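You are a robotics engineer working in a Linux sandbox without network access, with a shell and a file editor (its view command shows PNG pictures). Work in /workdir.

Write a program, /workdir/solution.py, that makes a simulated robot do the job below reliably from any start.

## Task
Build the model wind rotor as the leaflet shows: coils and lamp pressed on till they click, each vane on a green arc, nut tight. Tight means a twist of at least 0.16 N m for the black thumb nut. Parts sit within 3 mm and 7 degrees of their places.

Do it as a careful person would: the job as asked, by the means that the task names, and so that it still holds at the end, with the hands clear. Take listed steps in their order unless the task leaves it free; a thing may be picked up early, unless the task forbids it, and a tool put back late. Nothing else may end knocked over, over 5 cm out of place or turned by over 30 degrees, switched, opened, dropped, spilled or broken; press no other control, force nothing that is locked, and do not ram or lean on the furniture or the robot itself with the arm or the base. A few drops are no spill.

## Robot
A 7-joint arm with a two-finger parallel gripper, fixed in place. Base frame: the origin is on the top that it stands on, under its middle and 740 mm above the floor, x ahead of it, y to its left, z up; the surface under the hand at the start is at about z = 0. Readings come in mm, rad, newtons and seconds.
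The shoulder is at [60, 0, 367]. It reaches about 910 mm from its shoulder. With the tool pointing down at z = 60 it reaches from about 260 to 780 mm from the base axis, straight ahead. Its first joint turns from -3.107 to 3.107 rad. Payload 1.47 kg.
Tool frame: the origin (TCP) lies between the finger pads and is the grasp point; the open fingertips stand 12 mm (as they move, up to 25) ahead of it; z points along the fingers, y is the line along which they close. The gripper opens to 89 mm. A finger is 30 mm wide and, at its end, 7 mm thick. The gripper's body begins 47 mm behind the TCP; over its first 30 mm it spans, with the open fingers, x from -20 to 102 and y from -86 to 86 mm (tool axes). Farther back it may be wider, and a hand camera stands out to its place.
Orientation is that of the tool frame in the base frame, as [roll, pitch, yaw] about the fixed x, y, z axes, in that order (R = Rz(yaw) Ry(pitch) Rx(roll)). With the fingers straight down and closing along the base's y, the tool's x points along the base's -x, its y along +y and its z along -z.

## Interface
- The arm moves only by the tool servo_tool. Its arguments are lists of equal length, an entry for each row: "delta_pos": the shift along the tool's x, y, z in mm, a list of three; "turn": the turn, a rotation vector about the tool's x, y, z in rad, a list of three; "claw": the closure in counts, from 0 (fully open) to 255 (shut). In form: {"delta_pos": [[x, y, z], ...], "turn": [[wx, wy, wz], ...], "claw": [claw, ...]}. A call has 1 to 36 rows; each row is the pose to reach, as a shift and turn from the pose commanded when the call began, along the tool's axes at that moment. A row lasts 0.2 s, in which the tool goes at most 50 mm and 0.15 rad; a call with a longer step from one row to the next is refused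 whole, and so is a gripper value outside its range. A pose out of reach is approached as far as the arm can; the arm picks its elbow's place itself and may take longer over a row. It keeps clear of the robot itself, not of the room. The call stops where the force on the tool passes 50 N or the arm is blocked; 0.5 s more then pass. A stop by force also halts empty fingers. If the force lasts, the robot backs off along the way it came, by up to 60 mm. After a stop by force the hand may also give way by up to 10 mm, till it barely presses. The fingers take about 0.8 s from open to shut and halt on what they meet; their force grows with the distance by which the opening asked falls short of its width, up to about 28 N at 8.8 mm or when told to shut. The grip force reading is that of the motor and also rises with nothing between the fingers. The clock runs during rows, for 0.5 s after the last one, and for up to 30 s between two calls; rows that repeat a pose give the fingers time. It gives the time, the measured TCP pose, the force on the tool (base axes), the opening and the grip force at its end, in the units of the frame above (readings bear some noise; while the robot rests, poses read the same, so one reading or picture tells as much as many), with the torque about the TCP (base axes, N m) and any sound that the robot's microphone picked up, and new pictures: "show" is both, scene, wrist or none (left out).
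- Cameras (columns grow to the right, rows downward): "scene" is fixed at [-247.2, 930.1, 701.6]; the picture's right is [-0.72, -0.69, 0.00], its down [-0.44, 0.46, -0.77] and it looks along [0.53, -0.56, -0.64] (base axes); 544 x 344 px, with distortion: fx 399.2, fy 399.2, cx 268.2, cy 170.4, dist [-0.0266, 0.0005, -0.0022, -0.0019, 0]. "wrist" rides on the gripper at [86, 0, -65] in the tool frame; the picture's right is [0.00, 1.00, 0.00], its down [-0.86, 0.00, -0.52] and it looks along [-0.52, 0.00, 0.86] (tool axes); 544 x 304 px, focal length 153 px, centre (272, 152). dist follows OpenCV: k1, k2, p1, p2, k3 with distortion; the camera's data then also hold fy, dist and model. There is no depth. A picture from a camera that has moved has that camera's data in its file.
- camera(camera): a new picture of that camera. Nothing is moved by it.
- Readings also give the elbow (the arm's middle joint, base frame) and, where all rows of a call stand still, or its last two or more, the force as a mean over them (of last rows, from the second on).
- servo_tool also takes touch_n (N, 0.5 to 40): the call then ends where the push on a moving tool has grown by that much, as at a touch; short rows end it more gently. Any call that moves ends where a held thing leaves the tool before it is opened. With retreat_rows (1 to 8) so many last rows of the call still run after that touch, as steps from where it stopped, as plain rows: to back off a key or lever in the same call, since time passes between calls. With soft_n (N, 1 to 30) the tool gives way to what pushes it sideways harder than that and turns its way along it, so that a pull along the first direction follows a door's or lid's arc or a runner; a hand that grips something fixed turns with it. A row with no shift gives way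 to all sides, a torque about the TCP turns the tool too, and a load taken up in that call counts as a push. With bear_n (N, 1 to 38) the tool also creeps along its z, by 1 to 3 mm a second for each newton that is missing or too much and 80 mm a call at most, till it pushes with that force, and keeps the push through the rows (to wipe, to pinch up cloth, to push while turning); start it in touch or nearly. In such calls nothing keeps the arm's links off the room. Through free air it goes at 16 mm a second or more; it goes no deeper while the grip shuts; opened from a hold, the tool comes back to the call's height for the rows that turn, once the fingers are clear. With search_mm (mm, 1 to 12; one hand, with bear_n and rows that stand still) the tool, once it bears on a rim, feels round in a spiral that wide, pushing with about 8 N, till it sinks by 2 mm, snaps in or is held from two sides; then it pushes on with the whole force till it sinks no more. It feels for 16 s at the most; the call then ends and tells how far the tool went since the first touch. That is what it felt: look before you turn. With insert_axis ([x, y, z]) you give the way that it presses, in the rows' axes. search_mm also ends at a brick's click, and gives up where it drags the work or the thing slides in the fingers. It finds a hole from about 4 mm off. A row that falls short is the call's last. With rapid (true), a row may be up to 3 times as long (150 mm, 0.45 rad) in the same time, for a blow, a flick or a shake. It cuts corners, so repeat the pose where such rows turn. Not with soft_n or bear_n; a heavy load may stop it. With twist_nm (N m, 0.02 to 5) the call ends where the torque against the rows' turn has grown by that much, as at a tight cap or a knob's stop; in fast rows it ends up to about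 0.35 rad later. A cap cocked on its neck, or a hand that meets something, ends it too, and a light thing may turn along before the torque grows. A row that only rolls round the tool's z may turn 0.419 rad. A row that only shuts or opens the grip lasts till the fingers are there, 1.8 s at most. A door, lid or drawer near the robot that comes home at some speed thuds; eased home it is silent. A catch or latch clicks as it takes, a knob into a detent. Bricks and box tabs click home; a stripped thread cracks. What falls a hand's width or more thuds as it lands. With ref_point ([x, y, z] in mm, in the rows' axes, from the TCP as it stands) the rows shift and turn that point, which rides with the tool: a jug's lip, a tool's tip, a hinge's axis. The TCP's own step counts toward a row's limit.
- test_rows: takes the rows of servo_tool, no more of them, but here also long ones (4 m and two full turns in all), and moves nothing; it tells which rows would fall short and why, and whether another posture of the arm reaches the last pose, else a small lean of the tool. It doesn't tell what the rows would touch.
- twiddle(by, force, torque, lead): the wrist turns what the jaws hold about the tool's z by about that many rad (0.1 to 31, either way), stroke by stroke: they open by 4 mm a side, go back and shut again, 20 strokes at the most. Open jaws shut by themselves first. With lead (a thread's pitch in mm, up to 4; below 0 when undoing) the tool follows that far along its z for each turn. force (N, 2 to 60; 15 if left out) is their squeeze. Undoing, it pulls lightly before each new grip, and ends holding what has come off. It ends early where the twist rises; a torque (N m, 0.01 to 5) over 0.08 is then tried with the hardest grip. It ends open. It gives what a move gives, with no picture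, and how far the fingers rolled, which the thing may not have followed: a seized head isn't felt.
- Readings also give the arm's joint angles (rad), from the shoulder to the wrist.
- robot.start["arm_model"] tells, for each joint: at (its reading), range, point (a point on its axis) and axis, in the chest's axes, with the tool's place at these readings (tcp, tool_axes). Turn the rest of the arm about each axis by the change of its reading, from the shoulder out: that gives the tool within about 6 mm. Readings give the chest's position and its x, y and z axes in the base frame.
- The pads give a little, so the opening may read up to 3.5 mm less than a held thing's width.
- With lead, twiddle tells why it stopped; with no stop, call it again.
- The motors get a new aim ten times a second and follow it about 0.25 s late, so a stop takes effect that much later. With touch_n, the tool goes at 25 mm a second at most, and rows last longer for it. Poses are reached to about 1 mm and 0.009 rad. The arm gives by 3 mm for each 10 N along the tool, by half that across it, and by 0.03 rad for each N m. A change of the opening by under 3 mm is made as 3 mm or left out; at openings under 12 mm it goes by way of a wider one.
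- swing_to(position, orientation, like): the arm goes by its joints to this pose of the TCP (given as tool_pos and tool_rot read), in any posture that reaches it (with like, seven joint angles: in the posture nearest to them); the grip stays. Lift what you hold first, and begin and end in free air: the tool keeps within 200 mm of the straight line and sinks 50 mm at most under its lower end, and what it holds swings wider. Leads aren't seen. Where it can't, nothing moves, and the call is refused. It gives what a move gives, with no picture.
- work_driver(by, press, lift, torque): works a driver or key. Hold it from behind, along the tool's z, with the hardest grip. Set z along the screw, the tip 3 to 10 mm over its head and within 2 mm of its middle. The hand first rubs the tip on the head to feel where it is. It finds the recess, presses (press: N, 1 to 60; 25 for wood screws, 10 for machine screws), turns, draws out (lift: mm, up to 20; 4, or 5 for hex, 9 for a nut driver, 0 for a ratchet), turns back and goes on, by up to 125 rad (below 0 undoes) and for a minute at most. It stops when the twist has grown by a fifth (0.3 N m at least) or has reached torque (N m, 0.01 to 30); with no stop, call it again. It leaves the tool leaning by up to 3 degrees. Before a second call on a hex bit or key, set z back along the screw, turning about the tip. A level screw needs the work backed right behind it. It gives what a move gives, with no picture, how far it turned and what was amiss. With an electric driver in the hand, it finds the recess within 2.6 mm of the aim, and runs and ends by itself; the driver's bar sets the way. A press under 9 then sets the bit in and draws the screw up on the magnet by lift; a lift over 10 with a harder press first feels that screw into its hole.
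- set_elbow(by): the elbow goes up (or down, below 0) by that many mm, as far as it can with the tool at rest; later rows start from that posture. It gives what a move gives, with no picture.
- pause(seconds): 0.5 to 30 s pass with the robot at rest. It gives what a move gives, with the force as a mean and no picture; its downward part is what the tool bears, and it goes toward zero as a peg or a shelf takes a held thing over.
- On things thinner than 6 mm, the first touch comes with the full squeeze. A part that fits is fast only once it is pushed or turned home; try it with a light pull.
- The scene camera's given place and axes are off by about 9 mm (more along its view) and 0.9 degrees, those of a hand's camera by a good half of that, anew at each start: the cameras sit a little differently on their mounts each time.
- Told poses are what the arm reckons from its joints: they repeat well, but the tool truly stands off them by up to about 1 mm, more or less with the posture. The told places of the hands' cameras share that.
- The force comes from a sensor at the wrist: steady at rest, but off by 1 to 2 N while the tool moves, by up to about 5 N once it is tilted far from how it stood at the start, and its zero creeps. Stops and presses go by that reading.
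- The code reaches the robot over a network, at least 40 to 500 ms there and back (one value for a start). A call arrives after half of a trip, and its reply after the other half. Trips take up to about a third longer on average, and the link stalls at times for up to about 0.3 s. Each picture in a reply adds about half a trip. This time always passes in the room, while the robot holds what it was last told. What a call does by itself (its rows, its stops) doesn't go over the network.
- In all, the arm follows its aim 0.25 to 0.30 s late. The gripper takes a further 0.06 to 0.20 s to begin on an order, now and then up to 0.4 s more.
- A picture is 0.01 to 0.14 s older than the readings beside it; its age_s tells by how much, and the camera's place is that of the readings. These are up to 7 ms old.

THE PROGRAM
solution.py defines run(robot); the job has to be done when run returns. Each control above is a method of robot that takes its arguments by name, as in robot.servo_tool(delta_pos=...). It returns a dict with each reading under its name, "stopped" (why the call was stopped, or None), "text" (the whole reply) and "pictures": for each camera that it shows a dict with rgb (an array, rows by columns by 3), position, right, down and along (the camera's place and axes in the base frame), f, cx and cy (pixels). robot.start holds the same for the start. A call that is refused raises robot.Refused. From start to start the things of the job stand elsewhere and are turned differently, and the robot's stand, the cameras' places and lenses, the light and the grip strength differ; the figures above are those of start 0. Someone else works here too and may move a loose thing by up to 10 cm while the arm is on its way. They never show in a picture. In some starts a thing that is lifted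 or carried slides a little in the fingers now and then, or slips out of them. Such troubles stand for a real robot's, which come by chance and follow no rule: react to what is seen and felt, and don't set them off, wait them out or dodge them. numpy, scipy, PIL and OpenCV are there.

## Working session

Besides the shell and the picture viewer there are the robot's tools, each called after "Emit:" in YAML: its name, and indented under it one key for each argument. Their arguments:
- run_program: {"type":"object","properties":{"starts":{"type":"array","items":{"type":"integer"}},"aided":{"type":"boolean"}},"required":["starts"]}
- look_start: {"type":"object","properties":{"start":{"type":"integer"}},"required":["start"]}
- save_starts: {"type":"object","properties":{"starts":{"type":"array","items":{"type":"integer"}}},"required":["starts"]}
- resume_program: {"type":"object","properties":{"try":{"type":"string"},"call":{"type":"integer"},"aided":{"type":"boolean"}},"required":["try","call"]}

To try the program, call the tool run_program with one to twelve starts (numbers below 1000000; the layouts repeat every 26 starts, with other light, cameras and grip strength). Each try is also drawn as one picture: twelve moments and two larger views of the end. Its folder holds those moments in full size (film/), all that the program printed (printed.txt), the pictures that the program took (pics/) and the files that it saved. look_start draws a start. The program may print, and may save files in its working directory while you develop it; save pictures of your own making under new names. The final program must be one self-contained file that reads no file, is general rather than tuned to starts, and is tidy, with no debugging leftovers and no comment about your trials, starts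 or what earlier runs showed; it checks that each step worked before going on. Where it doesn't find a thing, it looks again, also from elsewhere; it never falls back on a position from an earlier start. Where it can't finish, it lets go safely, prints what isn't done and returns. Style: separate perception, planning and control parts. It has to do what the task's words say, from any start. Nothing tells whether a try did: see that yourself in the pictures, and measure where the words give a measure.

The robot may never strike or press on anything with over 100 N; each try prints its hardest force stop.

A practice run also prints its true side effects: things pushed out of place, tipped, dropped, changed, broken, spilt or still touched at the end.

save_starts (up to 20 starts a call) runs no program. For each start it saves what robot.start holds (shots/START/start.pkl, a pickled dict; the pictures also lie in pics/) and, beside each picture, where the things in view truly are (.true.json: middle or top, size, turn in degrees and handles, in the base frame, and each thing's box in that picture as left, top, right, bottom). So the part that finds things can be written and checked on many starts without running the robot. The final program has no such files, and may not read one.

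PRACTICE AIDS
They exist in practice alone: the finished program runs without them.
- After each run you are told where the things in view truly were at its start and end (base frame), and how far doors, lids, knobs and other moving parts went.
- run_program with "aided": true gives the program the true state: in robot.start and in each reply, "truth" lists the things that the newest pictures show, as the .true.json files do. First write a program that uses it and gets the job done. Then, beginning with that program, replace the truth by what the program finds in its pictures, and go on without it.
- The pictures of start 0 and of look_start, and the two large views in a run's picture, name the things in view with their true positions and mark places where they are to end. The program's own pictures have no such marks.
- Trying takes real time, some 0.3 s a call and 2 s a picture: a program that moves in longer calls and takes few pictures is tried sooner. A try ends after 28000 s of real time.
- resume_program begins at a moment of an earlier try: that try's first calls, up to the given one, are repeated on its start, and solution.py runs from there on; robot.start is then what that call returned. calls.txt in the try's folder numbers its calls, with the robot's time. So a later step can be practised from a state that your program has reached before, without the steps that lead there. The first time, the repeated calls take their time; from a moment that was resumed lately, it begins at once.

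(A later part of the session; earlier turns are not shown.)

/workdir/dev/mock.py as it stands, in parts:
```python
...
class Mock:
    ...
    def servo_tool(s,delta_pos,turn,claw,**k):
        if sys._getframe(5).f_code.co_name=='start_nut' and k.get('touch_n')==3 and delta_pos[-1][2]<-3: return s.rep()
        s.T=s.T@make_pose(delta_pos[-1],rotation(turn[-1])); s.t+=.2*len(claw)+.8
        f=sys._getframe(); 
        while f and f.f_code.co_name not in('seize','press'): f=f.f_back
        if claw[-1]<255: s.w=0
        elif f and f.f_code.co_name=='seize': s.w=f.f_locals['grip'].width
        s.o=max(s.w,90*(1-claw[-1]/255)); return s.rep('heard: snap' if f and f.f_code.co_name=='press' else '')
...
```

```bash
cd /workdir && wc -l src/* && cat src/e_control.py
```

```text
   187 src/a_geometry.py
   239 src/b_parts.py
   182 src/c_perception.py
   452 src/c_search.py
   208 src/d_planning.py
   321 src/d_qgrips.py
    59 src/dbg.py
   130 src/e_control.py
   454 src/e_worker.py
   383 src/f_task.py
  2615 total


# ======================================================================================
# Control
# ======================================================================================

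class Setback(Exception):
    """A step did not work as planned."""


class Surprise(Setback):
    """A thing has slipped or moved, through no fault of the plan."""


class Arm:
    """Turns poses in the base frame into the robot's rows, and keeps its latest readings."""

    def __init__(self, robot):
        self.robot, self.claw, self.clicks, self.holds, self.trail = robot, 0, 0, 0, []
        self.read(robot.start)

    def read(self, reply):
        self.aim = self.pose = make_pose(reply["tool_pos"], Rotation.from_euler("xyz", reply["tool_rot"]).as_matrix())
        self.force, self.joints = np.array(reply["ft_force"], float), np.array(reply["joint angles"])
        self.opening, self.reply = reply["opening"], reply
        self.trail.append(self.pose)
        self.listen(reply)
        DBG.reply(reply)  #DBG
        if self.holds and (self.opening < self.holds / 2 or "left the tool" in reply["text"]):
            self.holds = 0
            raise Surprise("a part slipped out of the fingers")

    def listen(self, reply):
        self.clicks += sum(row.count("snap") for row in reply.get("text", "").splitlines() if row.startswith("heard"))

    def act(self, control, **arguments):
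        self.read(getattr(self.robot, control)(**arguments))

    def rows(self, poses):
        local = [inverse(self.aim) @ pose for pose in poses]
        return dict(delta_pos=[place_of(pose).tolist() for pose in local], turn=[rotvec(pose).tolist() for pose in local],
                    claw=[self.claw] * len(poses))

    def reaches(self, poses):
        reply = self.robot.test_rows(**self.rows(poses[::-1][::1 + len(poses) // 36][::-1]))
        if "would fall short" in reply: DBG.say(reply["would fall short"][:200], posture(poses[-1]))  #DBG
        return "would fall short" not in reply

    def send(self, poses, **options):
        """Makes one call and tells whether its rows ran to their end."""
        self.act("servo_tool", **self.rows(poses), **options)
        done = not self.reply["stopped"] and "out of reach" not in self.reply["text"]
        if done and "bear_n" not in options:
            self.aim = blend(poses[-1], self.pose, 0.2 if norm(self.force) < 4 else 0)
        return done

    def follow(self, poses, speed=200.0, **options):
        """Goes through the poses and tells whether the tool got to the last."""
        rows = []
        for pose in poses:
            last = rows[-1] if rows else self.aim
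            if pose is poses[-1] or max(np.divide(difference(last, pose), (1.5, 0.01))) > 1:
                rows += steps(last, pose, speed * 0.2, 0.12)
        while rows:
            count = len(list(itertools.takewhile(lambda row: difference(self.aim, row)[1] < 2.2, rows[:36])))
            if not self.send(rows[:count], **options):
                return False
            rows = rows[count:]
        return True

    def move(self, pose, speed=100.0):
        if not self.follow([pose], speed):
            raise Setback("the arm was stopped on its way")

    def feel(self, pose, force=4.0, speed=25.0, **options):
        """Moves slowly, ending at a touch; tells whether the tool got there untouched."""
        return self.follow([pose], speed, touch_n=force, **options)

    def bear_down(self, lowest):
        """Lowers the tool, at most to that height, till it presses lightly; tells whether it does."""
        touches = not self.feel(shifted(self.aim, EZ * (lowest - self.aim[2, 3])), 3)
        return touches and self.send([shifted(self.pose, -EZ * 2)])

    def search(self, force, radius):
        """Bears down and feels round for a hole."""
        self.send([self.aim] * 2, bear_n=force, search_mm=radius, insert_axis=(-self.aim[2, :3]).tolist())

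    def roll(self, angle, **options):
        """Turns the tool about its own axis."""
        self.send([self.aim @ spin(EZ * part) for part in np.linspace(0, angle, 2 + int(abs(angle) / 0.2))[1:]], **options)

    def trim(self, pose):
        """Takes out what the tool stands off the pose, in free air."""
        for _ in range(3):
            if max(np.divide(difference(self.pose, pose), (0.55, 0.006))) > 1:
                self.aim = blend(self.aim, self.pose, 0.7)
                self.feel(pose, 6)

    def open_to(self, opening):
        claw = int(np.clip(round(255 * (1 - opening / 90)), 0, 255))
        if claw != self.claw:
            self.claw = claw
            self.send([self.aim])

    def swing(self, pose, joints):
        angles = Rotation.from_matrix(pose[:3, :3]).as_euler("xyz")
        self.act("swing_to", position=place_of(pose).tolist(), orientation=angles.tolist(), like=joints.tolist())
        if self.reply["stopped"]:
            raise Setback("the arm was stopped on its way")
        if abs(self.joints - joints).max() > .5: DBG.say('POSTURE', self.joints, joints, place_of(pose))  #DBG
        self.aim, self.trail = pose, [pose]

    def cross(self, poses):
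        """Goes along the poses by the joints, which keeps the elbow up; tells whether the arm could."""
        for piece in np.array_split(poses, 1 + len(poses) // 14):
            try:
                self.swing(piece[-1], posture(piece[-1]))
            except self.robot.Refused as why:
                DBG.say('swing refused', why, self.joints, posture(piece[-1]))  #DBG
                if not self.reaches(list(piece)):
                    return False
                if not self.follow(list(piece)):
                    raise Setback("the arm was stopped on its way")
        return True

    def picture(self):
        reply = self.robot.camera(camera="wrist")
        self.listen(reply)
        DBG.picture(self, reply)  #DBG
        return reply["pictures"]["wrist"]
```

```bash
cd /workdir && cat src/e_worker.py
```

```text
MOST_MOVE, MOST_DRAG = 110, 60  # how far someone else may move a thing, and the hand a board
LOOKALIKES = {COIL: NUT, NUT: COIL, LAMP: BEARING, BEARING: LAMP}


class Load(Thing):
    """A part in the hand, posed in the tool's frame, with its grip and the goal it was taken for."""

    def __init__(self, shape, pose, grip, goal):
        super().__init__(shape, pose)
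        self.as_taken, self.grip, self.goal = pose, grip, goal


class Worker:
    """The skills that the job is made of: going, looking, taking and putting."""

    def __init__(self, robot):
        self.arm, self.scene = Arm(robot), Scene()
        self.load, self.last_seen, self.phantoms = None, {}, []
        self.camera = Camera(robot.start["pictures"]["wrist"], self.arm.pose) if not DBG.resume else None

    # ---- going

    def glide(self, goal):
        """Goes straight to the pose, feeling its way where the room is tight."""
        arm = self.arm
        way = steps(arm.aim, goal, 15, 0.1) if max(np.divide(difference(arm.aim, goal), (1, 0.01))) > 1 else []
        speed = 40 if goal[2, 3] < arm.aim[2, 3] - 10 else 120
        for roomy, poses in itertools.groupby(way, lambda pose: self.scene.is_free([pose], arm.opening, self.load, 14)):
            *_, last = poses
            if not (arm.follow([last], speed) if roomy else arm.feel(last, 7)):
                DBG.say('STOPPED', roomy, place_of(arm.pose), arm.pose[:3, 0], arm.pose[:3, 2], place_of(goal), arm.force, DBG.nearest(self.scene, arm.pose, arm.opening, self.load))  #DBG
                raise Setback("the arm was stopped on its way")

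    def go(self, goal, may_unwind=True):
        """Goes to the pose, and tells whether there was a way."""
        arm = self.arm
        shift, turn = difference(arm.aim, goal)
        way = steps(arm.aim, goal, 15, 0.1)
        if shift < 100 and turn < 0.7 and self.scene.is_free(way, arm.opening, self.load, 6) and arm.reaches(way):
            self.glide(goal)
            return True
        route = self.scene.route(arm.aim, goal, arm.opening, self.load)
        if route is None:
            DBG.say('no route', place_of(goal), DBG.why(self.scene, arm.aim, goal, arm.opening, self.load))  #DBG
            return False
        way_out, legs, (corner, _) = route
        for pose in way_out:
            self.glide(pose)
        if may_unwind and self.unwind():
            return self.go(goal, False)
        if not all(arm.cross(leg) for leg in legs) or not arm.reaches([corner, goal]):
            return False
        self.glide(corner)
        self.glide(goal)
        return True

    def unwind(self):
        """Brings the elbow up again if the arm has swung it aside, and tells whether it had."""
        arm = self.arm
        usual = posture(arm.aim)
        if usual is None or abs(arm.joints - usual)[2:5].max() < 1.2:
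            return False
        for way_out in self.scene.exits(arm.aim, arm.opening, self.load)[:3]:
            if arm.reaches(list(way_out)):
                self.glide(way_out[1])
        DBG.say('UNWIND', arm.joints, usual, len(self.scene.way_back(arm.joints, arm.opening, self.load)))  #DBG
        for joints in self.scene.way_back(arm.joints, arm.opening, self.load)[1::2]:
            with contextlib.suppress(arm.robot.Refused):
                arm.swing(arm_chain(joints)[1], joints)
                DBG.say('unwound', arm.joints)  #DBG
        return True

    def back_off(self):
        """Goes back the way the tool came, till it has some room."""
        arm = self.arm
        for pose in [shifted(arm.pose, EZ * 12)] + arm.trail[::-1] + [make_pose(at_height(place_of(arm.trail[0]), CEILING), arm.trail[0])]:
            if pose[2, 3] > arm.pose[2, 3] - 1:
                arm.feel(pose, 12)
                if self.scene.is_free([arm.pose], arm.opening, self.load, 6):
                    return

    # ---- looking

    def view(self):
        return View(self.camera, self.arm.picture(), self.arm.opening)

    def held_in(self, views):
        return [Thing(self.load.shape, view.tool @ self.load.pose) for view in views if self.load]

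    def look(self, point, height, count, offset=45):
        """Views of the point from different sides."""
        views = []
        for least in [80 * DEG] * count + [25 * DEG] * count:
            for pose in viewpoints(point, height, offset, self.arm.joints) if len(views) < count else ():
                if (all(difference(pose, view.tool)[1] > least for view in views)
                        and self.scene.is_free([pose], self.arm.opening, self.load, ROUTE_MARGIN + 2) and self.go(pose)):
                    views.append(self.view())
                    break
        if not views and point[2] + height < 270:
            return self.look(point, height + 50, count, offset)
        if not views:
            raise Setback("there is no place to look from")
        return views

    def sweep(self):
        """Views of the whole table from high up."""
        arm, views = self.arm, []
        side, here = math.copysign(math.pi / 2, -arm.joints[6]), azimuth(place_of(arm.pose) - SHOULDER)

        def post(angle):
            return tool_down(at_height(SHOULDER + heading(angle) * (420 if angle > 1.4 else 380), 290), angle + side)

        if arm.pose[2, 3] > 250 and not self.scene.all(BASE):
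            arm.cross([post(here)])
        for angle in np.arange(100, -126, -25)[::1 if here > -0.2 else -1] * DEG:
            if self.go(post(angle)):
                views.append(self.view())
        return views

    def forget(self, thing):
        self.scene.things.remove(thing)
        self.last_seen[thing.shape] = thing.middle

    def inspect(self, thing):
        """Looks closely at a loose thing, corrects what is known of it, and tells whether it is what it seemed."""
        scene, supposed = self.scene, thing.shape
        DBG.tag = 'inspect'  #DBG
        views, others = self.look(thing.top - EZ * 6, 60, 2), scene.screens(thing)
        for board in scene.all(VANE_BOARD, DISC_BOARD):
            if thing.gap(board, 30) < 30:
                self.refit(board, board, views)
        standing = thing.pose if thing.upright else make_pose(at_height(thing.middle, scene.floor(thing.middle)))
        other = LOOKALIKES.get(supposed)
        guesses = [thing, Thing(other, standing)] if len(scene.built(other)) < KIT.count(other) else [thing]
        score, seen = max((close_fit(guess, views, others) for guess in guesses), key=lambda found: found[0])
        DBG.say('inspect', thing.shape.name, '->', seen.shape.name, score, seen.middle, seen.middle - thing.middle, 'level' if seen.level else '', DBG.error(seen))  #DBG
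        DBG.note(thing=seen.pose, shape=seen.shape.name)  #DBG
        if score < 0.33 or norm(seen.middle - thing.middle) > 40:
            self.forget(thing)
            return False
        thing.shape, thing.pose, thing.views, thing.credit = seen.shape, seen.pose, views, score
        if seen.shape is not supposed and len(scene.all(seen.shape)) > KIT.count(seen.shape):
            surplus = min(scene.loose(seen.shape), key=lambda rival: (rival.credit, apart(rival.middle, thing.middle)))
            surplus.shape, surplus.views, surplus.credit = supposed, [], 0.0
            if surplus is thing:
                scene.things.remove(thing)
                return False
        scene.rest(thing)
        self.check_round(thing.middle, 90, views, thing)
        return seen.shape is supposed

    def check_round(self, point, radius, views, spared=None):
        """Corrects the poses of the loose parts and the vanes round a point, and finds vanes that have moved."""
        scene = self.scene
        for thing in scene.loose(*GRIPS) + scene.built(VANE):
            others = scene.screens(thing)
            clear = [view for view in views if view.shows(thing.points, others).mean() > 0.6]
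            if clear and thing is not spared and apart(thing.middle, point) < radius:
                score, seen = settle(thing.shape, [thing.pose], clear, FLAT if thing.level else FREE, others)
                if score < .5 or norm(seen.middle - thing.middle) > 3: DBG.say('round', thing.shape.name, len(clear), score, seen.middle - thing.middle, DBG.error(seen))  #DBG
                if spared and thing.views and score > 0.45 and norm(seen.middle - thing.middle) < 2.5:
                    continue
                thing.views = []
                if score < 0.25 or thing.shape is VANE and not thing.upright and (score < 0.4 or norm(seen.middle - thing.middle) > 7):
                    self.forget(thing)
                elif len(clear) > 1 and score > 0.45 and not thing.carrier:
                    thing.pose = seen.pose
                    scene.rest(thing)
        take_stock(views, scene, 4 * [VANE])

    def refit(self, thing, mark, views):
        """Follows a thing that may have been nudged, by the edges of a mark on it; tells whether the mark is seen."""
        others = self.scene.screens(thing) + self.held_in(views)
        seen = Thing(mark.shape, mark.pose)
        fit([seen], views, FLAT * [0.2, 0.2, 1, 1, 1, 0.02 if mark.shape is VANE_HOLES else 0.2], (6, 4, 3, 2, 1.5), others)
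        score = credit(seen, views, others)
        DBG.say('refit', mark.shape.name, credit(mark, views, others), score, seen.middle - mark.middle, wrap(yaw_of(seen.pose) - yaw_of(mark.pose)) / DEG, DBG.error(seen))  #DBG
        if score > max(0.45, credit(mark, views, others) + 0.04 * min(3, norm(seen.middle - mark.middle))):
            self.scene.shift(thing, seen.pose @ inverse(mark.pose))
        return score > 0.33

    def follow(self, thing, views):
        """Follows the base or a board that may have been slid; tells whether it is seen."""
        riders = self.scene.built(*KIT) if thing.shape is BASE else []
        motion = track([thing] + riders, views, MOST_MOVE if thing.shape is BASE else MOST_DRAG)
        if motion is not None:
            self.scene.drag(thing, motion)
        return self.refit(thing, thing, views)

    def check_base(self):
        """Looks where the base is now, and returns the views."""
        base = self.scene.all(BASE)[0]
        DBG.tag = 'review'  #DBG
        for height, count in (140, 2), (210, 3), (150, 3):
            views, before = self.look(at_height(base.middle, 80), height, count), base.middle
            if self.follow(base, views) and apart(base.middle, before) < 10:
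                return views
        raise Setback("the base isn't where it was")

    # ---- taking and putting

    def straddle(self, grasp, aside):
        """Lowers the open fingers round a thing, that far off its middle, and tells whether they got down."""
        def above(distance):
            return grasp.above(distance) @ make_pose(EY * aside)

        arm = self.arm
        if grasp.opening > WIDEST:
            arm.feel(above(16), 3)
            arm.trim(above(16))
        if arm.feel(above(4), 3) and arm.feel(above(0 if grasp.thing.upright else -2), 3, 8):
            return True
        DBG.say('touched', aside, place_of(arm.pose) - place_of(grasp.pose), arm.force, arm.reply['torque'])  #DBG
        down = arm.pose[2, 3] - grasp.pose[2, 3] <= 3.5
        arm.move(shifted(arm.pose, EZ * 0.7))
        return down

    def seize(self, grasp):
        """Shuts the fingers on a thing, and tells whether the arm could get there."""
        arm, thing, grip, others = self.arm, grasp.thing, grasp.grip, self.scene.screens(grasp.thing)
        arm.open_to(grasp.opening)
        if not self.go(grasp.above(45)) or not arm.reaches([grasp.pose]):
            return False
        DBG.tag = 'pre'  #DBG
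        view = self.view()
        fit([thing], thing.views + [view], FLAT if thing.level else FREE, (3, 2, 1.5), others)
        DBG.say('pre', agreement(thing, view, others), DBG.error(thing), arm.joints, 'cost', grasp.cost, grip.cost)  #DBG
        DBG.note(thing=thing.pose, shape=thing.shape.name)  #DBG
        if agreement(thing, view, others) < 0.2 and view.shows(thing.points, others).mean() > 0.5:
            thing.views = []
            raise Surprise(f"the {thing.shape.name} is no longer where it was")
        arm.trim(grasp.above(40))
        if not any(self.straddle(grasp, aside) for aside in ((0, 1.4, -1.4) if grip in END_GRIPS else [0])):
            raise Setback(f"the fingers met something on their way to the {thing.shape.name}")
        off = inverse(arm.pose) @ grasp.pose
        grasp.held = make_pose(place_of(off) * [1, 0, 1], rotation(rotvec(off) * EY)) @ inverse(grip.pose)
        arm.open_to(0)
        DBG.say('gripped', arm.opening, place_of(off), arm.force)  #DBG
        if not grip.width - 4.5 < arm.opening < grasp.opening - PLAY + 2.5:
            if arm.opening < grip.width / 2:
                self.forget(thing)
                self.phantoms.append(thing.middle)
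            arm.open_to(max(grasp.opening, arm.opening + PLAY))
            raise Setback(f"the fingers missed the {thing.shape.name}")
        return True

    def take(self, grasp, goal):
        """Takes a thing up, and tells whether the arm could get there."""
        if not self.seize(grasp):
            return False
        self.scene.things.remove(grasp.thing)
        for neighbour in self.scene.screens(grasp.thing):
            neighbour.views = []
        self.load, self.arm.holds = Load(grasp.thing.shape, grasp.held, grasp.grip, goal), grasp.grip.width
        self.lift()
        return True

    def lift(self):
        """Raises the load till it is clear of what it lay on or sat round."""
        arm = self.arm
        ends = column(arm.aim, range(25, 200, 10))
        end = next((pose for pose in ends if self.scene.room(Thing(self.load.shape, pose @ self.load.pose), 4) >= 4), ends[0])
        if not arm.feel(end, 15):
            raise Setback(f"the {self.load.shape.name} didn't come up")

    def check_load(self, views, may_tip):
        """Corrects the load's pose if the views show that it has slid in the fingers."""
        others = self.scene.screens(self.held_in(views)[0])
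        self.load.pose = held_pose(self.load, views, others, may_tip and self.load.shape.size > 30)

    def bring(self, goal):
        """Carries the load to just above where it meets the goal, and returns the pose at which it is to end."""
        arm, anchor = self.arm, goal.anchor
        for _, seat in itertools.islice(goal.ranked(self.scene, self.load, arm.holds + PLAY), 6):
            end = anchor.pose @ seat @ inverse(self.load.pose)
            if self.go(shifted(end, EZ * (goal.rise + 10))):
                DBG.tag = 'over'  #DBG
                view = self.view()
                self.check_load([view], self.load.grip not in TOP_GRIPS)
                if anchor.shape is VANE_BOARD:
                    self.refit(anchor, Thing(VANE_HOLES, anchor.pose @ seat), [view])
                elif anchor.shape is not TABLE and not self.refit(anchor, anchor, [view]) and len(self.scene.mishaps) < 2:
                    raise Setback(f"the {anchor.shape.name} isn't where it was")
                descent = column(anchor.pose @ seat @ inverse(self.load.pose), np.linspace(goal.rise, goal.drop, 6))
                if self.scene.is_free(descent, arm.opening, None, 0.1) and arm.reaches(descent):
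                    self.hover(anchor.pose @ seat, goal.rise + 4)
                    return anchor.pose @ seat
                DBG.say('descent not free', [DBG.nearest(self.scene, p, arm.opening) for p in descent])  #DBG
        raise Setback(f"there is no way to the {self.load.shape.name}'s place")

    def hover(self, target, height):
        self.arm.trim(shifted(target, EZ * height) @ inverse(self.load.pose))

    def height_over(self, target):
        return (self.arm.pose @ self.load.pose)[2, 3] - target[2, 3]

    def sink(self, target, height, force, speed=25):
        """Lowers the load to that high above the target, and tells whether it got there untouched."""
        arm = self.arm
        free = arm.feel(shifted(arm.aim, EZ * (height - self.height_over(target))), force, speed)
        DBG.say('sink', height, free, place_of(arm.pose @ self.load.pose) - place_of(target), arm.force)  #DBG
        return free

    def enter(self, target, height, leeway, twists=(0, 0)):
        """Lowers the load to that height, give or take the leeway; where it is held up, feels for the way."""
        for twist in twists:
            if twist:
                self.hover(target @ spin(EZ * twist * DEG), self.height_over(target) + 3)
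            before = math.inf
            while self.height_over(target) < before - 6:
                before = self.height_over(target)
                self.sink(target, height - 1.5, 3, 25 if before > height + 30 else 10)
                if self.height_over(target) > height + leeway:
                    self.arm.search(6, 4)
                    DBG.say('search', place_of(self.arm.pose @ self.load.pose) - place_of(target), self.arm.force)  #DBG
                if self.height_over(target) <= height + leeway:
                    return
        raise Setback(f"the {self.load.shape.name} didn't go on")

    def plug(self, target, offsets):
        """Sets the load down at one offset after another; returns how many it took till the pins went home, else 0."""
        def probe(offset):
            if heights:
                self.arm.feel(shifted(self.arm.aim, EZ * (PIN_LENGTH + 2)), 8)
                self.hover(target @ offset, self.height_over(target))
            for force in 3, 7:
                if self.height_over(target) > 1.2:
                    self.sink(target, -2, force, 8)
            return self.height_over(target)

        heights = []
        for offset in offsets:
            heights.append(probe(offset))
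            home = max(2.4, np.median(heights) - 4.4 if len(heights) > 2 else 0)
            if heights[-1] < home or min(heights) < home and probe(offsets[np.argmin(heights)]) < home:
                return len(heights)
        return 0

    def stand(self, target):
        """Sets a vane that is held by its posts into a holder; it may tip on the way, which only a look tells."""
        probes = self.plug(target, CHORD_PROBES)
        if not probes:
            raise Setback("the vane's pins didn't find the holder")
        DBG.tag = 'seated'  #DBG
        if probes > 1 and settle(VANE, [target], [self.view()], [2, 2, 0.3, 0.002, 0.002, 0.02], reach=3)[0] < 0.4:
            raise Setback("the vane doesn't stand in its holder")

    def plant(self, target):
        """Sets a vane that is held by its top into its holes; if it misses them, looks how it sits in the fingers."""
        if not self.plug(target, TOP_PROBES[:1]):
            self.arm.feel(shifted(self.arm.aim, EZ * 12), 8)
            DBG.tag = 'hanging'  #DBG
            self.load.pose = hanging_vane(self.load, self.view(), self.scene.screens(Thing(VANE, target)))
            off = inverse(self.load.as_taken) @ self.load.pose; DBG.note(load=self.load.pose); DBG.say('hanging', place_of(off), rotvec(off) / DEG, DBG.error(Thing(VANE, self.arm.pose @ self.load.pose)))  #DBG
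            self.hover(target, self.height_over(target))
            if not self.plug(target, TOP_PROBES):
                raise Setback("the vane's pins didn't find their holes")

    def cap(self, target):
        """Lowers the green plate along the shaft onto the vanes' pins; between tries, looks how it sits in the fingers."""
        self.enter(target, PIN_LENGTH + 6, 4)
        target = make_pose(at_height(place_of(self.arm.pose @ self.load.pose), target[2, 3]), target)
        for count in 1, 5, len(PLATE_PROBES):
            if self.plug(target, PLATE_PROBES[:count]):
                return
            self.arm.search(6, 2)
            if self.height_over(target) < 2.4:
                return
            self.arm.feel(shifted(self.arm.aim, EZ * (PIN_LENGTH + 2)), 8)
            self.check_load([self.view()], True)
            self.hover(target, self.height_over(target))
        raise Setback("the green plate didn't go on the vanes' pins")

    def release(self, pose, ease=0.8):
        """Lets go of the load, which is to come to rest at this pose, and rises clear of it."""
        arm, thing = self.arm, Thing(self.load.shape, pose)
        arm.send([shifted(arm.pose, EZ * ease)])
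        opening, arm.holds, self.load = arm.holds + PLAY, 0, None
        self.scene.things.append(thing)
        arm.open_to(opening)
        self.rise_from(thing)
        return thing

    def rise_from(self, thing):
        arm = self.arm
        tips = carry(arm.pose, [(x, 0, finger_tip(arm.opening)) for x in (15, -15)])[:, 2].min()
        if not arm.feel(shifted(arm.aim, EZ * max(10, thing.top[2] - tips + 10)), 7):
            raise Setback("the fingers caught on something")

    def put(self, goal):
        """Puts the load on one of the goal's seats, and returns it as a thing of the scene."""
        target, shape = self.bring(goal), self.load.shape
        if goal.anchor is self.scene.table:
            self.sink(target, -8, 3)
        elif shape is WHITE_PLATE:
            self.enter(target, 25, 8)
            self.hover(target, self.height_over(target))
            self.enter(target, 0, 6, (0, 1.5, -1.5, 3, -3))
        elif shape is GREEN_PLATE:
            self.cap(target)
        elif self.load.grip in TOP_GRIPS:
            self.plant(target)
        elif shape is VANE:
            self.stand(target)
        else:
            self.enter(target, goal.drop, 2.7 if goal.rise < 20 else 7)
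        return self.release(target)

    def pull(self, thing):
        """Slides a thing to a handier place under the shut fingers, and tells whether there was a way to."""
        arm = self.arm
        for pose, corner, shift in pulls(self.scene, thing):
            arm.open_to(0)
            if self.go(shifted(pose, EZ * 15)) and arm.reaches([pose, shifted(pose, corner), shifted(pose, shift)]):
                DBG.say('pull', place_of(pose), pose[:3, 2], corner, shift)  #DBG
                way = [pose] + steps(pose, shifted(pose, corner), 35, 1) + steps(shifted(pose, corner), shifted(pose, shift), 35, 1)
                rest = arm.force
                arm.bear_down(pose[2, 3] - 22)
                start = arm.pose
                for step in np.diff([place_of(point) for point in way], axis=0):
                    DBG.say('pressing', place_of(arm.pose) - place_of(pose), arm.force)  #DBG
                    pressing = arm.force[2] - rest[2] > 1.2 or arm.bear_down(start[2, 3] - 7.5)
                    if not pressing or step.any() and not arm.feel(shifted(arm.aim, step), 15):
                        break
                DBG.say('pulled', place_of(arm.pose) - place_of(pose), arm.force)  #DBG
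                thing.pose, thing.views = shifted(thing.pose, at_height(place_of(arm.pose) - place_of(start), 0)), []
                self.rise_from(thing)
                return True
        return False

    def press(self, thing):
        """Presses the thing down with shut fingers till it clicks."""
        arm, top = self.arm, shifted(thing.pose, EZ * (thing.shape.height + 2))
        poses = [(finger.cost, top @ turn @ finger.pose) for finger in PRESSING for turn in turns(24)]
        options = best_first(poses, lambda pose: 0.3 * difference(arm.pose, pose)[1] + effort(self.scene, column(pose, (-3, 15)), 0, [thing]))
        arm.open_to(0)
        for pose in itertools.islice(options, 6):
            if self.go(shifted(pose, EZ * 8)) and arm.reaches([shifted(pose, -EZ * 15)]):
                break
        else:
            raise Setback(f"there is no way to press the {thing.shape.name}")
        arm.trim(shifted(pose, EZ * 4))
        rest = arm.force
        arm.feel(shifted(pose, -EZ * 5), 3)
        while not arm.clicks and arm.force[2] - rest[2] < 42 and arm.pose[2, 3] > pose[2, 3] - 6:
            sideways = 0.7 * (place_of(pose) - place_of(arm.pose)) + 0.1 * (arm.force - rest)
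            if not arm.send([shifted(arm.aim, at_height(sideways, -1.5))]):
                break
        DBG.say('press', place_of(arm.pose) - place_of(pose), arm.force - rest, pose[2, 2])  #DBG
        arm.move(shifted(pose, EZ * 15), 50)
        if not arm.clicks:
            raise Setback(f"the {thing.shape.name} didn't click")
```

```bash
cd /workdir && cat src/f_task.py; cat src/dbg.py
```

```text
# ======================================================================================
# The job
# ======================================================================================

SEATS = {BEARING: 22, DISC: 43, WHITE_PLATE: 51, TUBE: 71, GREEN_PLATE: 143, COLLAR: 161, NUT: 170}
ORDER = [LAMP, COIL, BEARING, DISC, WHITE_PLATE, TUBE, VANE, GREEN_PLATE, COLLAR, NUT]
ATTEMPTS, SURE_COST = 12, 1.3
THREAD_START, PITCH, NUT_STROKE, TWIST = 8, 1.25, 2.0, 0.23  # mm above the nut's seat, mm, rad, N m


class Job(Worker):
    """The leaflet's steps."""

    tight = False

    @property
    def base(self):
        return self.scene.all(BASE)[0]

    # ---- finding the parts

    def map_table(self, views, wanted):
        scene = Scene()
        take_stock(views, scene, FURNITURE)
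        if len(scene.all(*FURNITURE)) < len(FURNITURE):
            raise Setback("the base and the boards weren't found")
        vane_board, disc_board = scene.all(VANE_BOARD) + scene.all(DISC_BOARD)
        if vane_board.pose[:3, 0] @ disc_board.pose[:3, 0] < 0:
            disc_board.pose = disc_board.pose @ spin(EZ * math.pi)
        leaflet = find_leaflet(views, scene)
        scene.things += [leaflet, Thing(BACKDROP, leaflet.pose)]
        take_stock(views, scene, wanted)
        self.scene = scene

    def survey(self):
        """Finds everything on the table, and how the camera truly sits on the hand."""
        DBG.tag = 'sweep'  #DBG
        views = [self.view()] + self.sweep()
        take_white(views, [self.scene.stand])
        self.map_table(views, [GREEN_PLATE, WHITE_PLATE])
        marks, screens = self.scene.all(GREEN_PLATE, WHITE_PLATE, BASE), self.scene.all(STAND, LEAFLET)
        fit(marks, views, FLAT, (6, 5, 4, 3, 2), screens, calibrate=True)
        self.map_table(views, KIT)
        DBG.say('stock', self.camera.error, DBG.stock[-8:])  #DBG
        if not self.scene.all(GREEN_PLATE):
            raise Setback("the green plate wasn't found")
        DBG.tag = 'green'  #DBG
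        plate = self.scene.all(GREEN_PLATE)[0]
        close = self.look(plate.top, 110, 1, -20) + self.look(plate.top, 50, 3)
        if not calibrate(plate, best_views(plate, views, screens, 5), close, self.scene.screens(plate)):
            raise Setback("the views of the green plate don't agree")
        DBG.tag = 'base'  #DBG
        self.map_table(views, KIT)
        close = self.look(at_height(self.base.middle, 80), 150, 3)
        fit([self.base], close, FLAT, (5, 4, 3, 2, 1.5), screens)
        face_base(self.base, close)
        if credit(self.base, close, screens) < 0.35:
            raise Setback("the views of the base don't agree")
        for thing in self.scene.all(*KIT):
            self.scene.rest(thing)
        DBG.say('base', place_of(self.base.pose), yaw_of(self.base.pose) / DEG, credit(self.base, close), DBG.error(self.base))  #DBG
        if not any(self.inspect(tube) for tube in self.scene.all(TUBE)):
            self.last_seen[TUBE] = self.scene.all(DISC_BOARD)[0].middle
            self.locate(TUBE, self.on_shaft(TUBE))

    def locate(self, shape, goal):
        """Looks for a missing part: where it was last seen, over the whole table, and closely round the furniture."""
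        places = [self.last_seen[shape]] if shape in self.last_seen else []
        refuted = list(self.phantoms)
        for place in places + [None] + [thing.middle for thing in self.scene.all(*FURNITURE)]:
            if len(self.scene.all(shape)) + bool(self.load and self.load.shape is shape) >= KIT.count(shape):
                break
            DBG.tag = 'again'  #DBG
            views = self.sweep() if place is None else self.look(at_height(place, 10), 160, 3, 40)
            for thing in candidates(views, self.scene, shape, goal)[:3]:
                if sum(norm(thing.middle - point) < 15 for point in refuted) < 2:
                    self.scene.things.append(thing)
                    if self.inspect(thing):
                        return [thing]
                    refuted.append(thing.middle)
        return self.scene.loose(shape)

    def refresh(self, point):
        """Looks again at what is round a point and in the hand, and corrects what is known of it."""
        scene = self.scene
        DBG.tag = 'refresh'  #DBG
        views = self.look(at_height(point, 10), 160, 2, 40)
        for board in scene.all(VANE_BOARD, DISC_BOARD):
            if apart(board.middle, point) < board.shape.size + 120:
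                self.follow(board, views)
        if apart(self.base.middle, point) < BASE.size + 120 and not self.refit(self.base, self.base, views):
            self.check_base()
        for rotor in scene.built(WHITE_PLATE) or scene.built(DISC):
            if apart(rotor.middle, point) < 190:
                scene.shift(rotor, rotor_turn([rotor] + scene.built(VANE), views, scene.built(TUBE, GREEN_PLATE)))
                self.refit(rotor, rotor, views)
        if self.load:
            self.load.pose = self.load.as_taken
            self.check_load(views, True)
        else:
            self.check_round(point, 150, views)

    def uncover(self, shape):
        """Takes up a vane under which a small part may lie hidden, and tells whether one could be taken."""
        def room_under(vane):
            return vane.middle[2] + 10 * vane.pose[2, 1] - self.scene.floor(vane.middle)

        for vane in sorted(self.scene.loose(VANE), key=room_under, reverse=True):
            if shape.size < 30 and not vane.upright and self.pick_to_move([vane]):
                self.last_seen[shape] = vane.middle
                return True
        return False

    # ---- getting a part into the hand

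    def pick(self, things, grips, goal, most_skew, most_cost=math.inf):
        """Takes whichever of the things is best brought to the goal, and tells whether one could be taken."""
        things = list(things)
        while things:
            options = grasps(self.scene, things, grips, goal, most_skew, most_cost)
            best = next(options, None)
            if not best:
                return False
            thing = best.thing
            if not thing.views:
                if not self.inspect(thing):
                    self.locate(things[0].shape, goal)
                    raise Surprise("a part was not where it had been")
                continue
            same = (grasp for grasp in options if grasp.thing is thing)
            if any(self.take(grasp, goal) for grasp in itertools.chain([best], itertools.islice(same, 4))):
                return True
            things.remove(thing)
        return False

    def fetch(self, shape, goal):
        """Takes up a part for the goal; if it can't be brought there as it lies, it is first stood up or moved."""
        for _ in range(14):
            if self.load and self.load.goal.anchor is not goal.anchor:
                self.put(self.load.goal)
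            if not self.load:
                self.get_at(shape, goal)
            if self.load and self.load.goal.anchor is goal.anchor:
                return
        raise Setback(f"the {shape.name} didn't get into the hand the right way")

    def get_at(self, shape, goal):
        """Takes up a part of this shape, or does something that helps to."""
        def picked():
            things = self.scene.loose(shape)
            return things and (self.pick(things, GRIPS[shape], goal, 13) or self.pick_to_move(things, goal))

        if not self.scene.loose(shape) and not self.locate(shape, goal):
            if not self.uncover(shape):
                raise Setback(f"the {shape.name} wasn't found")
        elif not picked():
            looks = [self.inspect(thing) for thing in self.scene.loose(shape) if thing in self.scene.things and not thing.views]
            if all(looks) and not (looks and picked() or self.make_room(self.scene.loose(shape))):
                raise Setback(f"the {shape.name} can't be taken")

    def pick_to_move(self, things, goal=None):
        """Takes one of the things to move it, with a sure grip if there is one, and tells whether one could be taken."""
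        return any(self.pick(*detour, most_cost) for most_cost in (SURE_COST, math.inf) for detour in detours(self.scene, things, goal))

    def make_room(self, things):
        """Takes up a neighbour of the things to put it aside, or slides one of them; tells whether that could be done."""
        gaps = {other: min(thing.gap(other, 70) for thing in things) for other in self.scene.loose(*KIT) if other not in things}
        low = [thing for thing in things if thing.top[2] - thing.points[:, 2].min() < 45 and not self.scene.covers(thing)]
        return (any(self.pick_to_move([other]) for other in sorted(gaps, key=gaps.get) if gaps[other] < 70)
                or any(self.pull(thing) for thing in sorted(low, key=lambda thing: remoteness(thing.middle))))

    def set_down(self, failures=0):
        """Stands the load on a free place; failing that, lays it there or lets it go as low as it gets."""
        held = Thing(self.load.shape, self.arm.pose @ self.load.pose)
        ways = detours(self.scene, [held, Thing(held.shape, lying_poses(held.shape)[0])])
        for _, _, goal, _ in itertools.islice(ways, failures, None):
            if any(goal.ranked(self.scene, self.load, self.arm.holds + PLAY)):
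                return self.put(goal)
        spot = place_of(free_spots(self.scene, held.middle)[0])
        any(self.go(pose) for pose in itertools.islice(viewpoints(spot, 110, 0, self.arm.joints), 5))
        self.arm.feel(shifted(self.arm.aim, -EZ * self.arm.aim[2, 3]), 3)
        return self.release(self.arm.pose @ self.load.pose)

    def recover(self, setback, failures):
        """Gets the hand free after a setback, and finds out how things stand."""
        arm, spot = self.arm, place_of(self.arm.pose)
        dropped = self.load if not arm.holds else None
        if dropped:
            self.load, self.last_seen[dropped.shape] = None, spot
            arm.open_to(GRIPS[dropped.shape][0].width + PLAY)
        elif not isinstance(setback, Surprise):
            self.scene.mishaps.append(arm.pose)
        self.back_off()
        self.refresh(spot)
        if self.load and failures > 1:
            self.set_down(failures - 2 + (self.load.grip in CHORD_GRIPS))
        if dropped:
            self.locate(dropped.shape, dropped.goal)

    # ---- the steps

    def clear_site(self):
        """Moves aside the parts that could no longer be taken once the rotor stands."""
        if self.load:
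            self.set_down()
        for thing in self.scene.loose(TUBE, VANE, COLLAR, NUT):
            later = Scene()
            later.things = self.scene.all(TABLE, STAND, BACKDROP, *FURNITURE) + [Thing(ROTOR, self.base.pose)]
            if apart(thing.middle, self.base.middle) < 260 and thing in self.scene.things:
                if not any(any(grasps(later, *detour)) for detour in detours(later, [thing])) and self.pick_to_move([thing]):
                    self.put(self.load.goal)

    def install(self, shape, goal):
        """Brings a part to the goal, unless one has come down there already, and returns it."""
        for thing in self.scene.loose(shape) if not self.load else ():
            if goal.seat_of(thing, 4) is not None and (thing.views or self.inspect(thing)) and goal.seat_of(thing) is not None:
                return thing
        self.fetch(shape, goal)
        return self.put(goal)

    def goal_for(self, shape):
        if shape in (LAMP, COIL):
            return self.on_pin(([LAMP_PIN] + COIL_PINS)[len(self.scene.built(LAMP, COIL))])
        return self.on_arcs() if shape is VANE else self.on_shaft(shape)

    def on_pin(self, pin):
        return Goal(self.base, [make_pose(pin) @ turn for turn in turns(24)], PIN_TOP - BASE_TOP, 6)

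    def on_shaft(self, shape):
        below = {WHITE_PLATE: DISC, GREEN_PLATE: WHITE_PLATE, COLLAR: GREEN_PLATE, NUT: GREEN_PLATE}.get(shape)
        anchor = self.scene.built(below)[0] if below else self.base
        seats = [make_pose(EZ * (SEATS[shape] - anchor.pose[2, 3])) @ turn for turn in turns(4 if shape in (WHITE_PLATE, GREEN_PLATE) else 24)]
        return Goal(anchor, seats, SHAFT_TOP - SEATS[shape], 15 if shape is BEARING else 0)

    def on_arcs(self):
        plate = self.scene.built(WHITE_PLATE)[0]
        seats = [turn @ make_pose((SLOT, 0, PLATE + VANE_END)) for turn in turns(4)]
        free = [seat for seat in seats if all(apart(place_of(plate.pose @ seat), vane.middle) > 20 for vane in self.scene.built(VANE))]
        return Goal(plate, free, PIN_LENGTH)

    def review(self, part, goal):
        """Looks where the goal's anchor is now, with the part that was put on it, and returns the views."""
        seat = inverse(goal.anchor.pose) @ part.pose
        views = self.check_base()
        self.refit(goal.anchor, goal.anchor, views)
        part.pose = goal.anchor.pose @ seat
        return views

    def clip_on(self, shape, goal):
        part = self.install(shape, goal)
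        if not self.arm.clicks:
            self.review(part, goal)
            self.press(part)
        part.carrier, self.arm.clicks = goal.anchor, 0

    def stack(self, shape, goal):
        """Puts a part on the rotor, and looks whether it has come to sit in its place."""
        part, scene = self.install(shape, goal), self.scene
        views, others = self.review(part, goal), scene.screens(part)
        seen = Thing(shape, part.pose)
        fit([seen], views, [0.5, 0.5, 10, 1e-4, 1e-4, 0.5], (5, 4, 3, 2, 1.5), others)
        DBG.note(thing=seen.pose, shape=shape.name)  #DBG
        DBG.say('review', credit(seen, views, others), seen.middle - part.middle, wrap(yaw_of(seen.pose) - yaw_of(part.pose)) / DEG, DBG.error(part))  #DBG
        if credit(seen, views, others) < 0.3 or goal.seat_of(seen) is None:
            part.pose, part.views = seen.pose, []
            raise Setback(f"the {shape.name} doesn't sit in its place")
        part.pose, part.carrier = make_pose(at_height(place_of(seen.pose), goal.seat_of(seen)[2, 3]), seen.pose), goal.anchor
        if shape is VANE:
            self.check_round(self.base.middle, 80, views, part)

    def start_nut(self, shape, goal):
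        """Turns the nut onto its thread under a light press, and tries it with a light pull."""
        arm = self.arm
        self.fetch(shape, goal)
        target = self.bring(goal)
        for share in 0.5, 1:
            arm.roll(share * (-NUT_STROKE - arm.joints[6]))
        self.hover(make_pose(place_of(target), arm.pose @ self.load.pose), goal.rise + 4)
        self.enter(target, THREAD_START, 3.5)
        for _ in range(2):
            arm.roll(NUT_STROKE, bear_n=5, twist_nm=0.15)
        pose = arm.pose @ self.load.pose
        arm.feel(shifted(arm.pose, EZ * 5), 3, 8)
        DBG.say('started', place_of(pose) - place_of(target), self.height_over(target), arm.force, arm.joints[6])  #DBG
        if self.height_over(pose) > 2.5:
            raise Setback("the nut didn't take the thread")
        self.release(pose, 0).carrier = goal.anchor

    def tighten(self):
        """Spins the nut down till it takes the twist."""
        arm, nut, grip = self.arm, self.scene.built(NUT)[0], GRIPS[NUT][0]
        arm.claw = None
        arm.open_to(grip.width + PLAY)
        options = sorted(all_grasps(nut, [grip], 0), key=lambda grasp: difference(arm.pose, grasp.pose)[1])
        grasp = next((grasp for grasp in options if posture(grasp.pose) is not None and self.go(grasp.above(25))), None)
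        if not grasp or not arm.feel(grasp.pose, 3):
            raise Setback("the fingers didn't get round the nut")
        for _ in range(6):
            arm.act("twiddle", by=13, force=15, torque=TWIST, lead=PITCH)
            stop, rolled = arm.reply["stopped"] or "", arm.reply["fingers rolled"]
            way = max(0, nut.pose[2, 3] - SEATS[NUT] - PITCH * rolled / (2 * math.pi))
            nut.pose = flat_pose(at_height(nut.middle, SEATS[NUT] + way))
            DBG.say('twiddled', way, place_of(arm.pose @ inverse(grip.pose)), arm.force, arm.opening)  #DBG
            self.tight = "torque asked" in stop and way < 3
            if self.tight:
                return self.rise_from(nut)
            if stop or not arm.feel(make_pose(place_of(grasp.pose), arm.pose), 3):
                break
        raise Setback("the nut didn't run down its thread and get tight")

    def turn_rotor(self, goal):
        """Turns the rotor by one of its vanes, if the free arcs are hard to reach as it stands."""
        arm, disc = self.arm, self.scene.built(DISC)[0]
        for grasp, angle in itertools.islice(turnings(self.scene, goal), 5):
            if self.seize(grasp):
                start = arm.pose
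                arm.follow([turned(start, EZ * part, disc.middle) for part in np.linspace(0, angle, 13)[1:]], 25, touch_n=8)
                DBG.say('turned', angle / DEG, rotvec(arm.pose @ inverse(start))[2] / DEG, arm.force)  #DBG
                self.scene.shift(disc, turned(np.eye(4), EZ * rotvec(arm.pose @ inverse(start))[2], disc.middle))
                arm.open_to(grasp.opening)
                self.rise_from(grasp.thing)
                self.refresh(disc.middle)
                return

    def lacking(self):
        """The parts that are still to be built in, in the leaflet's order."""
        return [shape for shape in ORDER for _ in range(KIT.count(shape) - len(self.scene.built(shape)))]

    def add_next(self):
        shape = self.lacking()[0]
        if shape is VANE and not self.load:
            self.turn_rotor(self.on_arcs())
        {LAMP: self.clip_on, COIL: self.clip_on, NUT: self.start_nut}.get(shape, self.stack)(shape, self.goal_for(shape))

    def build(self):
        if DBG.restore(self): self.survey = self.clear_site = lambda: 0  #DBG
        DBG.checkpoint(self, -1, 'survey')  #DBG
        self.persist(self.survey)
        DBG.checkpoint(self, 0, 'clear')  #DBG
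        self.persist(self.clear_site)
        if DBG.trial: return DBG.trial(self)  #DBG
        for _ in range(2 * len(KIT)):
            if self.lacking():
                DBG.checkpoint(self, 17 - len(self.lacking()), self.lacking()[0].name)  #DBG
                self.persist(self.add_next)
        if not self.lacking():
            self.persist(self.tighten)

    def withdraw(self):
        """Puts down what the hand still holds, and raises it."""
        if self.load:
            self.set_down()
        if not any(self.go(arm_chain(high_posture(self.arm.joints, radius))[1]) for radius in (300, 380, 460)):
            self.back_off()

    def persist(self, work):
        """Does a piece of work, and tries again after setbacks."""
        setback, failures = None, 0
        for _ in range(ATTEMPTS):
            try:
                if setback and self.scene.all(BASE):
                    self.recover(setback, failures)
                work()
                self.scene.mishaps.clear()
                return
            except (Setback, self.arm.robot.Refused) as error:
                DBG.say('SETBACK', error)  #DBG
                setback, failures = error, failures + 1 if self.arm.holds else 0
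        raise Setback(setback)


def run(robot):
    job = Job(robot)
    for work in job.build, functools.partial(job.persist, job.withdraw):
        try:
            work()
        except Setback as setback:
            print("Giving up:", setback)
        finally: DBG.checkpoint(job, 17, 'end'); DBG.save()  #DBG
    lacking = ", ".join(shape.name for shape in job.lacking())
    print(f"Not built in: {lacking}." if lacking else "The rotor is built." if job.tight else "The nut isn't tight.")


class DBG:  #DBG
    trial = None  #DBG
    log, tag, time, truth, stock, resume, points, lines = [], '', 0, None, [], None, {}, []  #DBG
    @staticmethod  #DBG
    def reply(r):  #DBG
        keys = ('time', 'tool_', 'ft_', 'torque', 'opening', 'gripper_f', 'joint', 'elbow', 'chest', 'mean f', 'stops so', 'hardest press')  #DBG
        DBG.time = r.get('time', 0)  #DBG
        if DBG.time > 3200 or DBG.points and DBG.time > DBG.points[list(DBG.points)[-1]]['time'] + 900: raise RuntimeError('CAP')  #DBG
        extra = [l[:330] for l in r.get('text', '').split('\n') if l and not l.startswith(keys) and 'as was asked' not in l]  #DBG
        if extra: DBG.say('    >', extra)  #DBG
    @staticmethod  #DBG
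    def picture(arm, r):  #DBG
        pic = dict(r['pictures']['wrist']); DBG.truth = r.get('truth')  #DBG
        pic.update(tag=DBG.tag, pose=arm.pose, q=arm.joints, opening=arm.opening, truth=r.get('truth'), time=DBG.time, step=max(DBG.points, default=0)); DBG.log.append(pic)  #DBG
    @staticmethod  #DBG
    def note(**k):  #DBG
        if DBG.log: DBG.log[-1].update(k)  #DBG
    @staticmethod  #DBG
    def error(thing):  #DBG
        key = {'vane': 'rotor vane', 'white plate': 'white', 'green plate': 'green'}.get(thing.shape.name, thing.shape.name)  #DBG
        t = min([t for t in DBG.truth or [] if key in t['name']], key=lambda t: norm(thing.middle - t['centre']), default=None)  #DBG
        if not t: return ''  #DBG
        per = {'vane': 180, 'base': 360, 'white plate': 90, 'green plate': 90, 'magnet disc': 90}.get(thing.shape.name)  #DBG
        return 'ERR%s' % np.round(thing.middle - t['centre'], 1) + (' yaw %.1f' % wrap(yaw_of(thing.pose) / DEG - t['yaw'], per) if per else '') + ' tilt %d' % t['tilt']  #DBG
    @staticmethod  #DBG
    def nearest(sc, pose, op, load=None, ign=()):  #DBG
        if posture(pose) is None: return 'ik'  #DBG
        bodies = [Thing(hand_shape(round(op)), pose)] + ([Thing(load.shape, pose @ load.pose)] if load else [])  #DBG
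        g = min((h.gap(t, 30), h.shape.name[:1] + '-' + t.shape.name[:6]) for t in sc.things if t not in ign for h in bodies); c = sc.clearance(pose, op, load, 30, ign)  #DBG
        return 'ok' if c >= 30 else 'arm %.0f' % c if c < g[0] - .1 and g[0] > 0 else '%s %.1f' % (g[1], g[0])  #DBG
    @staticmethod  #DBG
    def why(sc, a, b, op, load):  #DBG
        return [([int(p[2, 3]) for _, p in sc.exits(x, op, load)] or [DBG.nearest(sc, p, op, load) for p in column(x, (0, 23, 45, 90))], posture(x)) for x in (a, b)]  #DBG
    @staticmethod  #DBG
    def say(*a):  #DBG
        DBG.lines.append(' '.join(' '.join(str(np.round(x, 2) if isinstance(x, (float, np.floating)) else np.round(x, 1) if isinstance(x, np.ndarray) else x).split()) for x in (DBG.time, '#%d' % (len(DBG.log) - 1)) + a))  #DBG
    @staticmethod  #DBG
    def checkpoint(job, k, name):  #DBG
        import copy; DBG.say('=====', k, name)  #DBG
        DBG.points[k] = copy.deepcopy(dict(step=k, time=DBG.time, camera=vars(job.camera), claw=job.arm.claw, aim=job.arm.aim, things=[dict(pose=t.pose, shape=t.shape.name, carrier=t.carrier and job.scene.things.index(t.carrier)) for t in job.scene.things[2:]]))  #DBG
    @staticmethod  #DBG
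    def restore(job):  #DBG
        s = DBG.resume  #DBG
        if not s: return 0  #DBG
        job.camera = Camera.__new__(Camera); vars(job.camera).update(s['camera']); job.arm.claw, job.arm.aim = s['claw'], s['aim']  #DBG
        job.scene = DBG.scene(s)  #DBG
        return s['step']  #DBG
    @staticmethod  #DBG
    def scene(s):  #DBG
        scene = Scene(); names = {v.name: v for v in list(globals().values()) if isinstance(v, Shape)}  #DBG
        scene.things += [Thing(names[t['shape']], t['pose']) for t in s['things']]  #DBG
        for a, t in zip(scene.things[2:], s['things']): a.carrier = scene.all(BASE)[0] if t.get('built_in') else t.get('carrier') and scene.things[t['carrier']]  #DBG
        return scene  #DBG
    @staticmethod  #DBG
    def save():  #DBG
        import pickle; pickle.dump(DBG.log, open('log.pkl', 'wb')); pickle.dump(DBG.points, open('points.pkl', 'wb')); open('say.txt', 'w').write('\n'.join(DBG.lines) + '\n')  #DBG
np.set_printoptions(precision=2, suppress=True, linewidth=170)  #DBG
```

```bash
cd /workdir && ls runs/032_start139; awk '$0 ~ /^(5[3-9][0-9]|60[0-9])\./' runs/032_start139/say.txt | cut -c1-250 | head -30; grep -n -E " (55[0-9]|56[0-9])\.[0-9]" runs/032_start139/calls.txt | cut -c1-400 | head -20
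```

```text
calls.txt
film
film.png
log.pkl
pics
points.pkl
printed.txt
say.txt
solution.py
533.7 #49 track base 0.41 0.73 [-1.2 1.5 0. ] ERR[ 0.7 -0.2 0.5] yaw 0.1 tilt 0
533.7 #49 refit base 0.72 0.72 [ 0. -0. 0.] 0.0 ERR[ 0.7 -0.2 0.5] yaw 0.1 tilt 0
533.7 #49 refit base 0.72 0.72 [ 0. -0. 0.] 0.0 ERR[ 0.7 -0.2 0.5] yaw 0.1 tilt 0
559.5 #49 > ['heard: snap']
559.5 #49 press [ 0. -0.6 -3.7] [-2.6 -1.9 36.1] -0.84
560.8 #49 > ['stopped in row 3: the force on the tool passed its limit at 57 N (the readings are from after the stop); the commanded pose is now the measured one']
560.8 #49 SETBACK the arm was stopped on its way
574.4 #51 refit disc board 0.65 0.77 [-0.9 -0.1 0. ] -0.12 
574.4 #51 refit base 0.7 0.71 [0.1 0. 0. ] 0.07 ERR[ 0.8 -0.2 0.5] yaw 0.1 tilt 0
582.3 #53 inspect coil -> coil 0.71 [347.7 20.8 31. ] [ 0. 0.1 -0. ] level ERR[-0.3 -0.2 0. ] tilt 0
582.3 #53 ===== 6 bearing
592.0 #55 refit vane board 0.68 0.69 [-0.2 0.1 0. ] -0.05 
592.0 #55 inspect bearing -> bearing 0.76 [264.5 485.1 16.5] [-0.8 -0. -0. ] level ERR[-0.5 0.1 -0.5] tilt 0
596.4 #56 pre 0.52 ERR[-0.5 0.1 -0.5] tilt 0 [1. 1. 0.1 1.2 0.1 1.5 0.3] cost 0.0 0.0
603.6 #56 gripped 22.0 [-0.1 -0. -0.7] [-2. 1.3 -0.2]
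354:354 551.2 s servo_tool
355:355 552.2 s servo_tool
356:356 553.1 s servo_tool
357:357 554.0 s servo_tool
358:358 554.9 s servo_tool
359:359 555.8 s servo_tool
360:360 556.8 s servo_tool
361:361 557.7 s servo_tool
362:362 558.6 s servo_tool
363:363 559.5 s servo_tool
364:364 560.8 s servo_tool
365:365 562.1 s servo_tool
366:366 566.5 s servo_tool
367:367 567.6 s servo_tool
368:368 569.2 s swing_to
369:369 569.4 s test_rows
```

```bash
cd /workdir && cat > solution.py <<'EOF'
import numpy as np
from scipy.spatial.transform import Rotation
def run(robot):
    r = robot.start
    print(r['text'])
    R = Rotation.from_euler('xyz', r['tool_rot']).as_matrix()
    up = R.T @ np.array([0, 0, 1.])
    r = robot.servo_tool(delta_pos=[(up * k).tolist() for k in (7.5, 15, 22.5, 30)], turn=[[0, 0, 0]] * 4, claw=[255] * 4, show='both')
    print(r['text'])
    raise RuntimeError('probe only')
EOF
sed -n 335,366p runs/032_start139/calls.txt
```

```text
335 519.3 s servo_tool
336 520.4 s servo_tool
337 522.1 s servo_tool
338 527.7 s servo_tool
339 529.0 s servo_tool
340 530.4 s swing_to
341 530.5 s test_rows
342 530.7 s camera
343 533.7 s swing_to
344 533.9 s test_rows
345 534.0 s camera
346 538.5 s servo_tool
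347 541.1 s swing_to
348 541.3 s test_rows
349 542.8 s servo_tool
350 547.9 s servo_tool
351 548.1 s test_rows
352 549.0 s servo_tool
353 549.9 s servo_tool
354 551.2 s servo_tool
355 552.2 s servo_tool
356 553.1 s servo_tool
357 554.0 s servo_tool
358 554.9 s servo_tool
359 555.8 s servo_tool
360 556.8 s servo_tool
361 557.7 s servo_tool
362 558.6 s servo_tool
363 559.5 s servo_tool
364 560.8 s servo_tool
365 562.1 s servo_tool
366 566.5 s servo_tool
```

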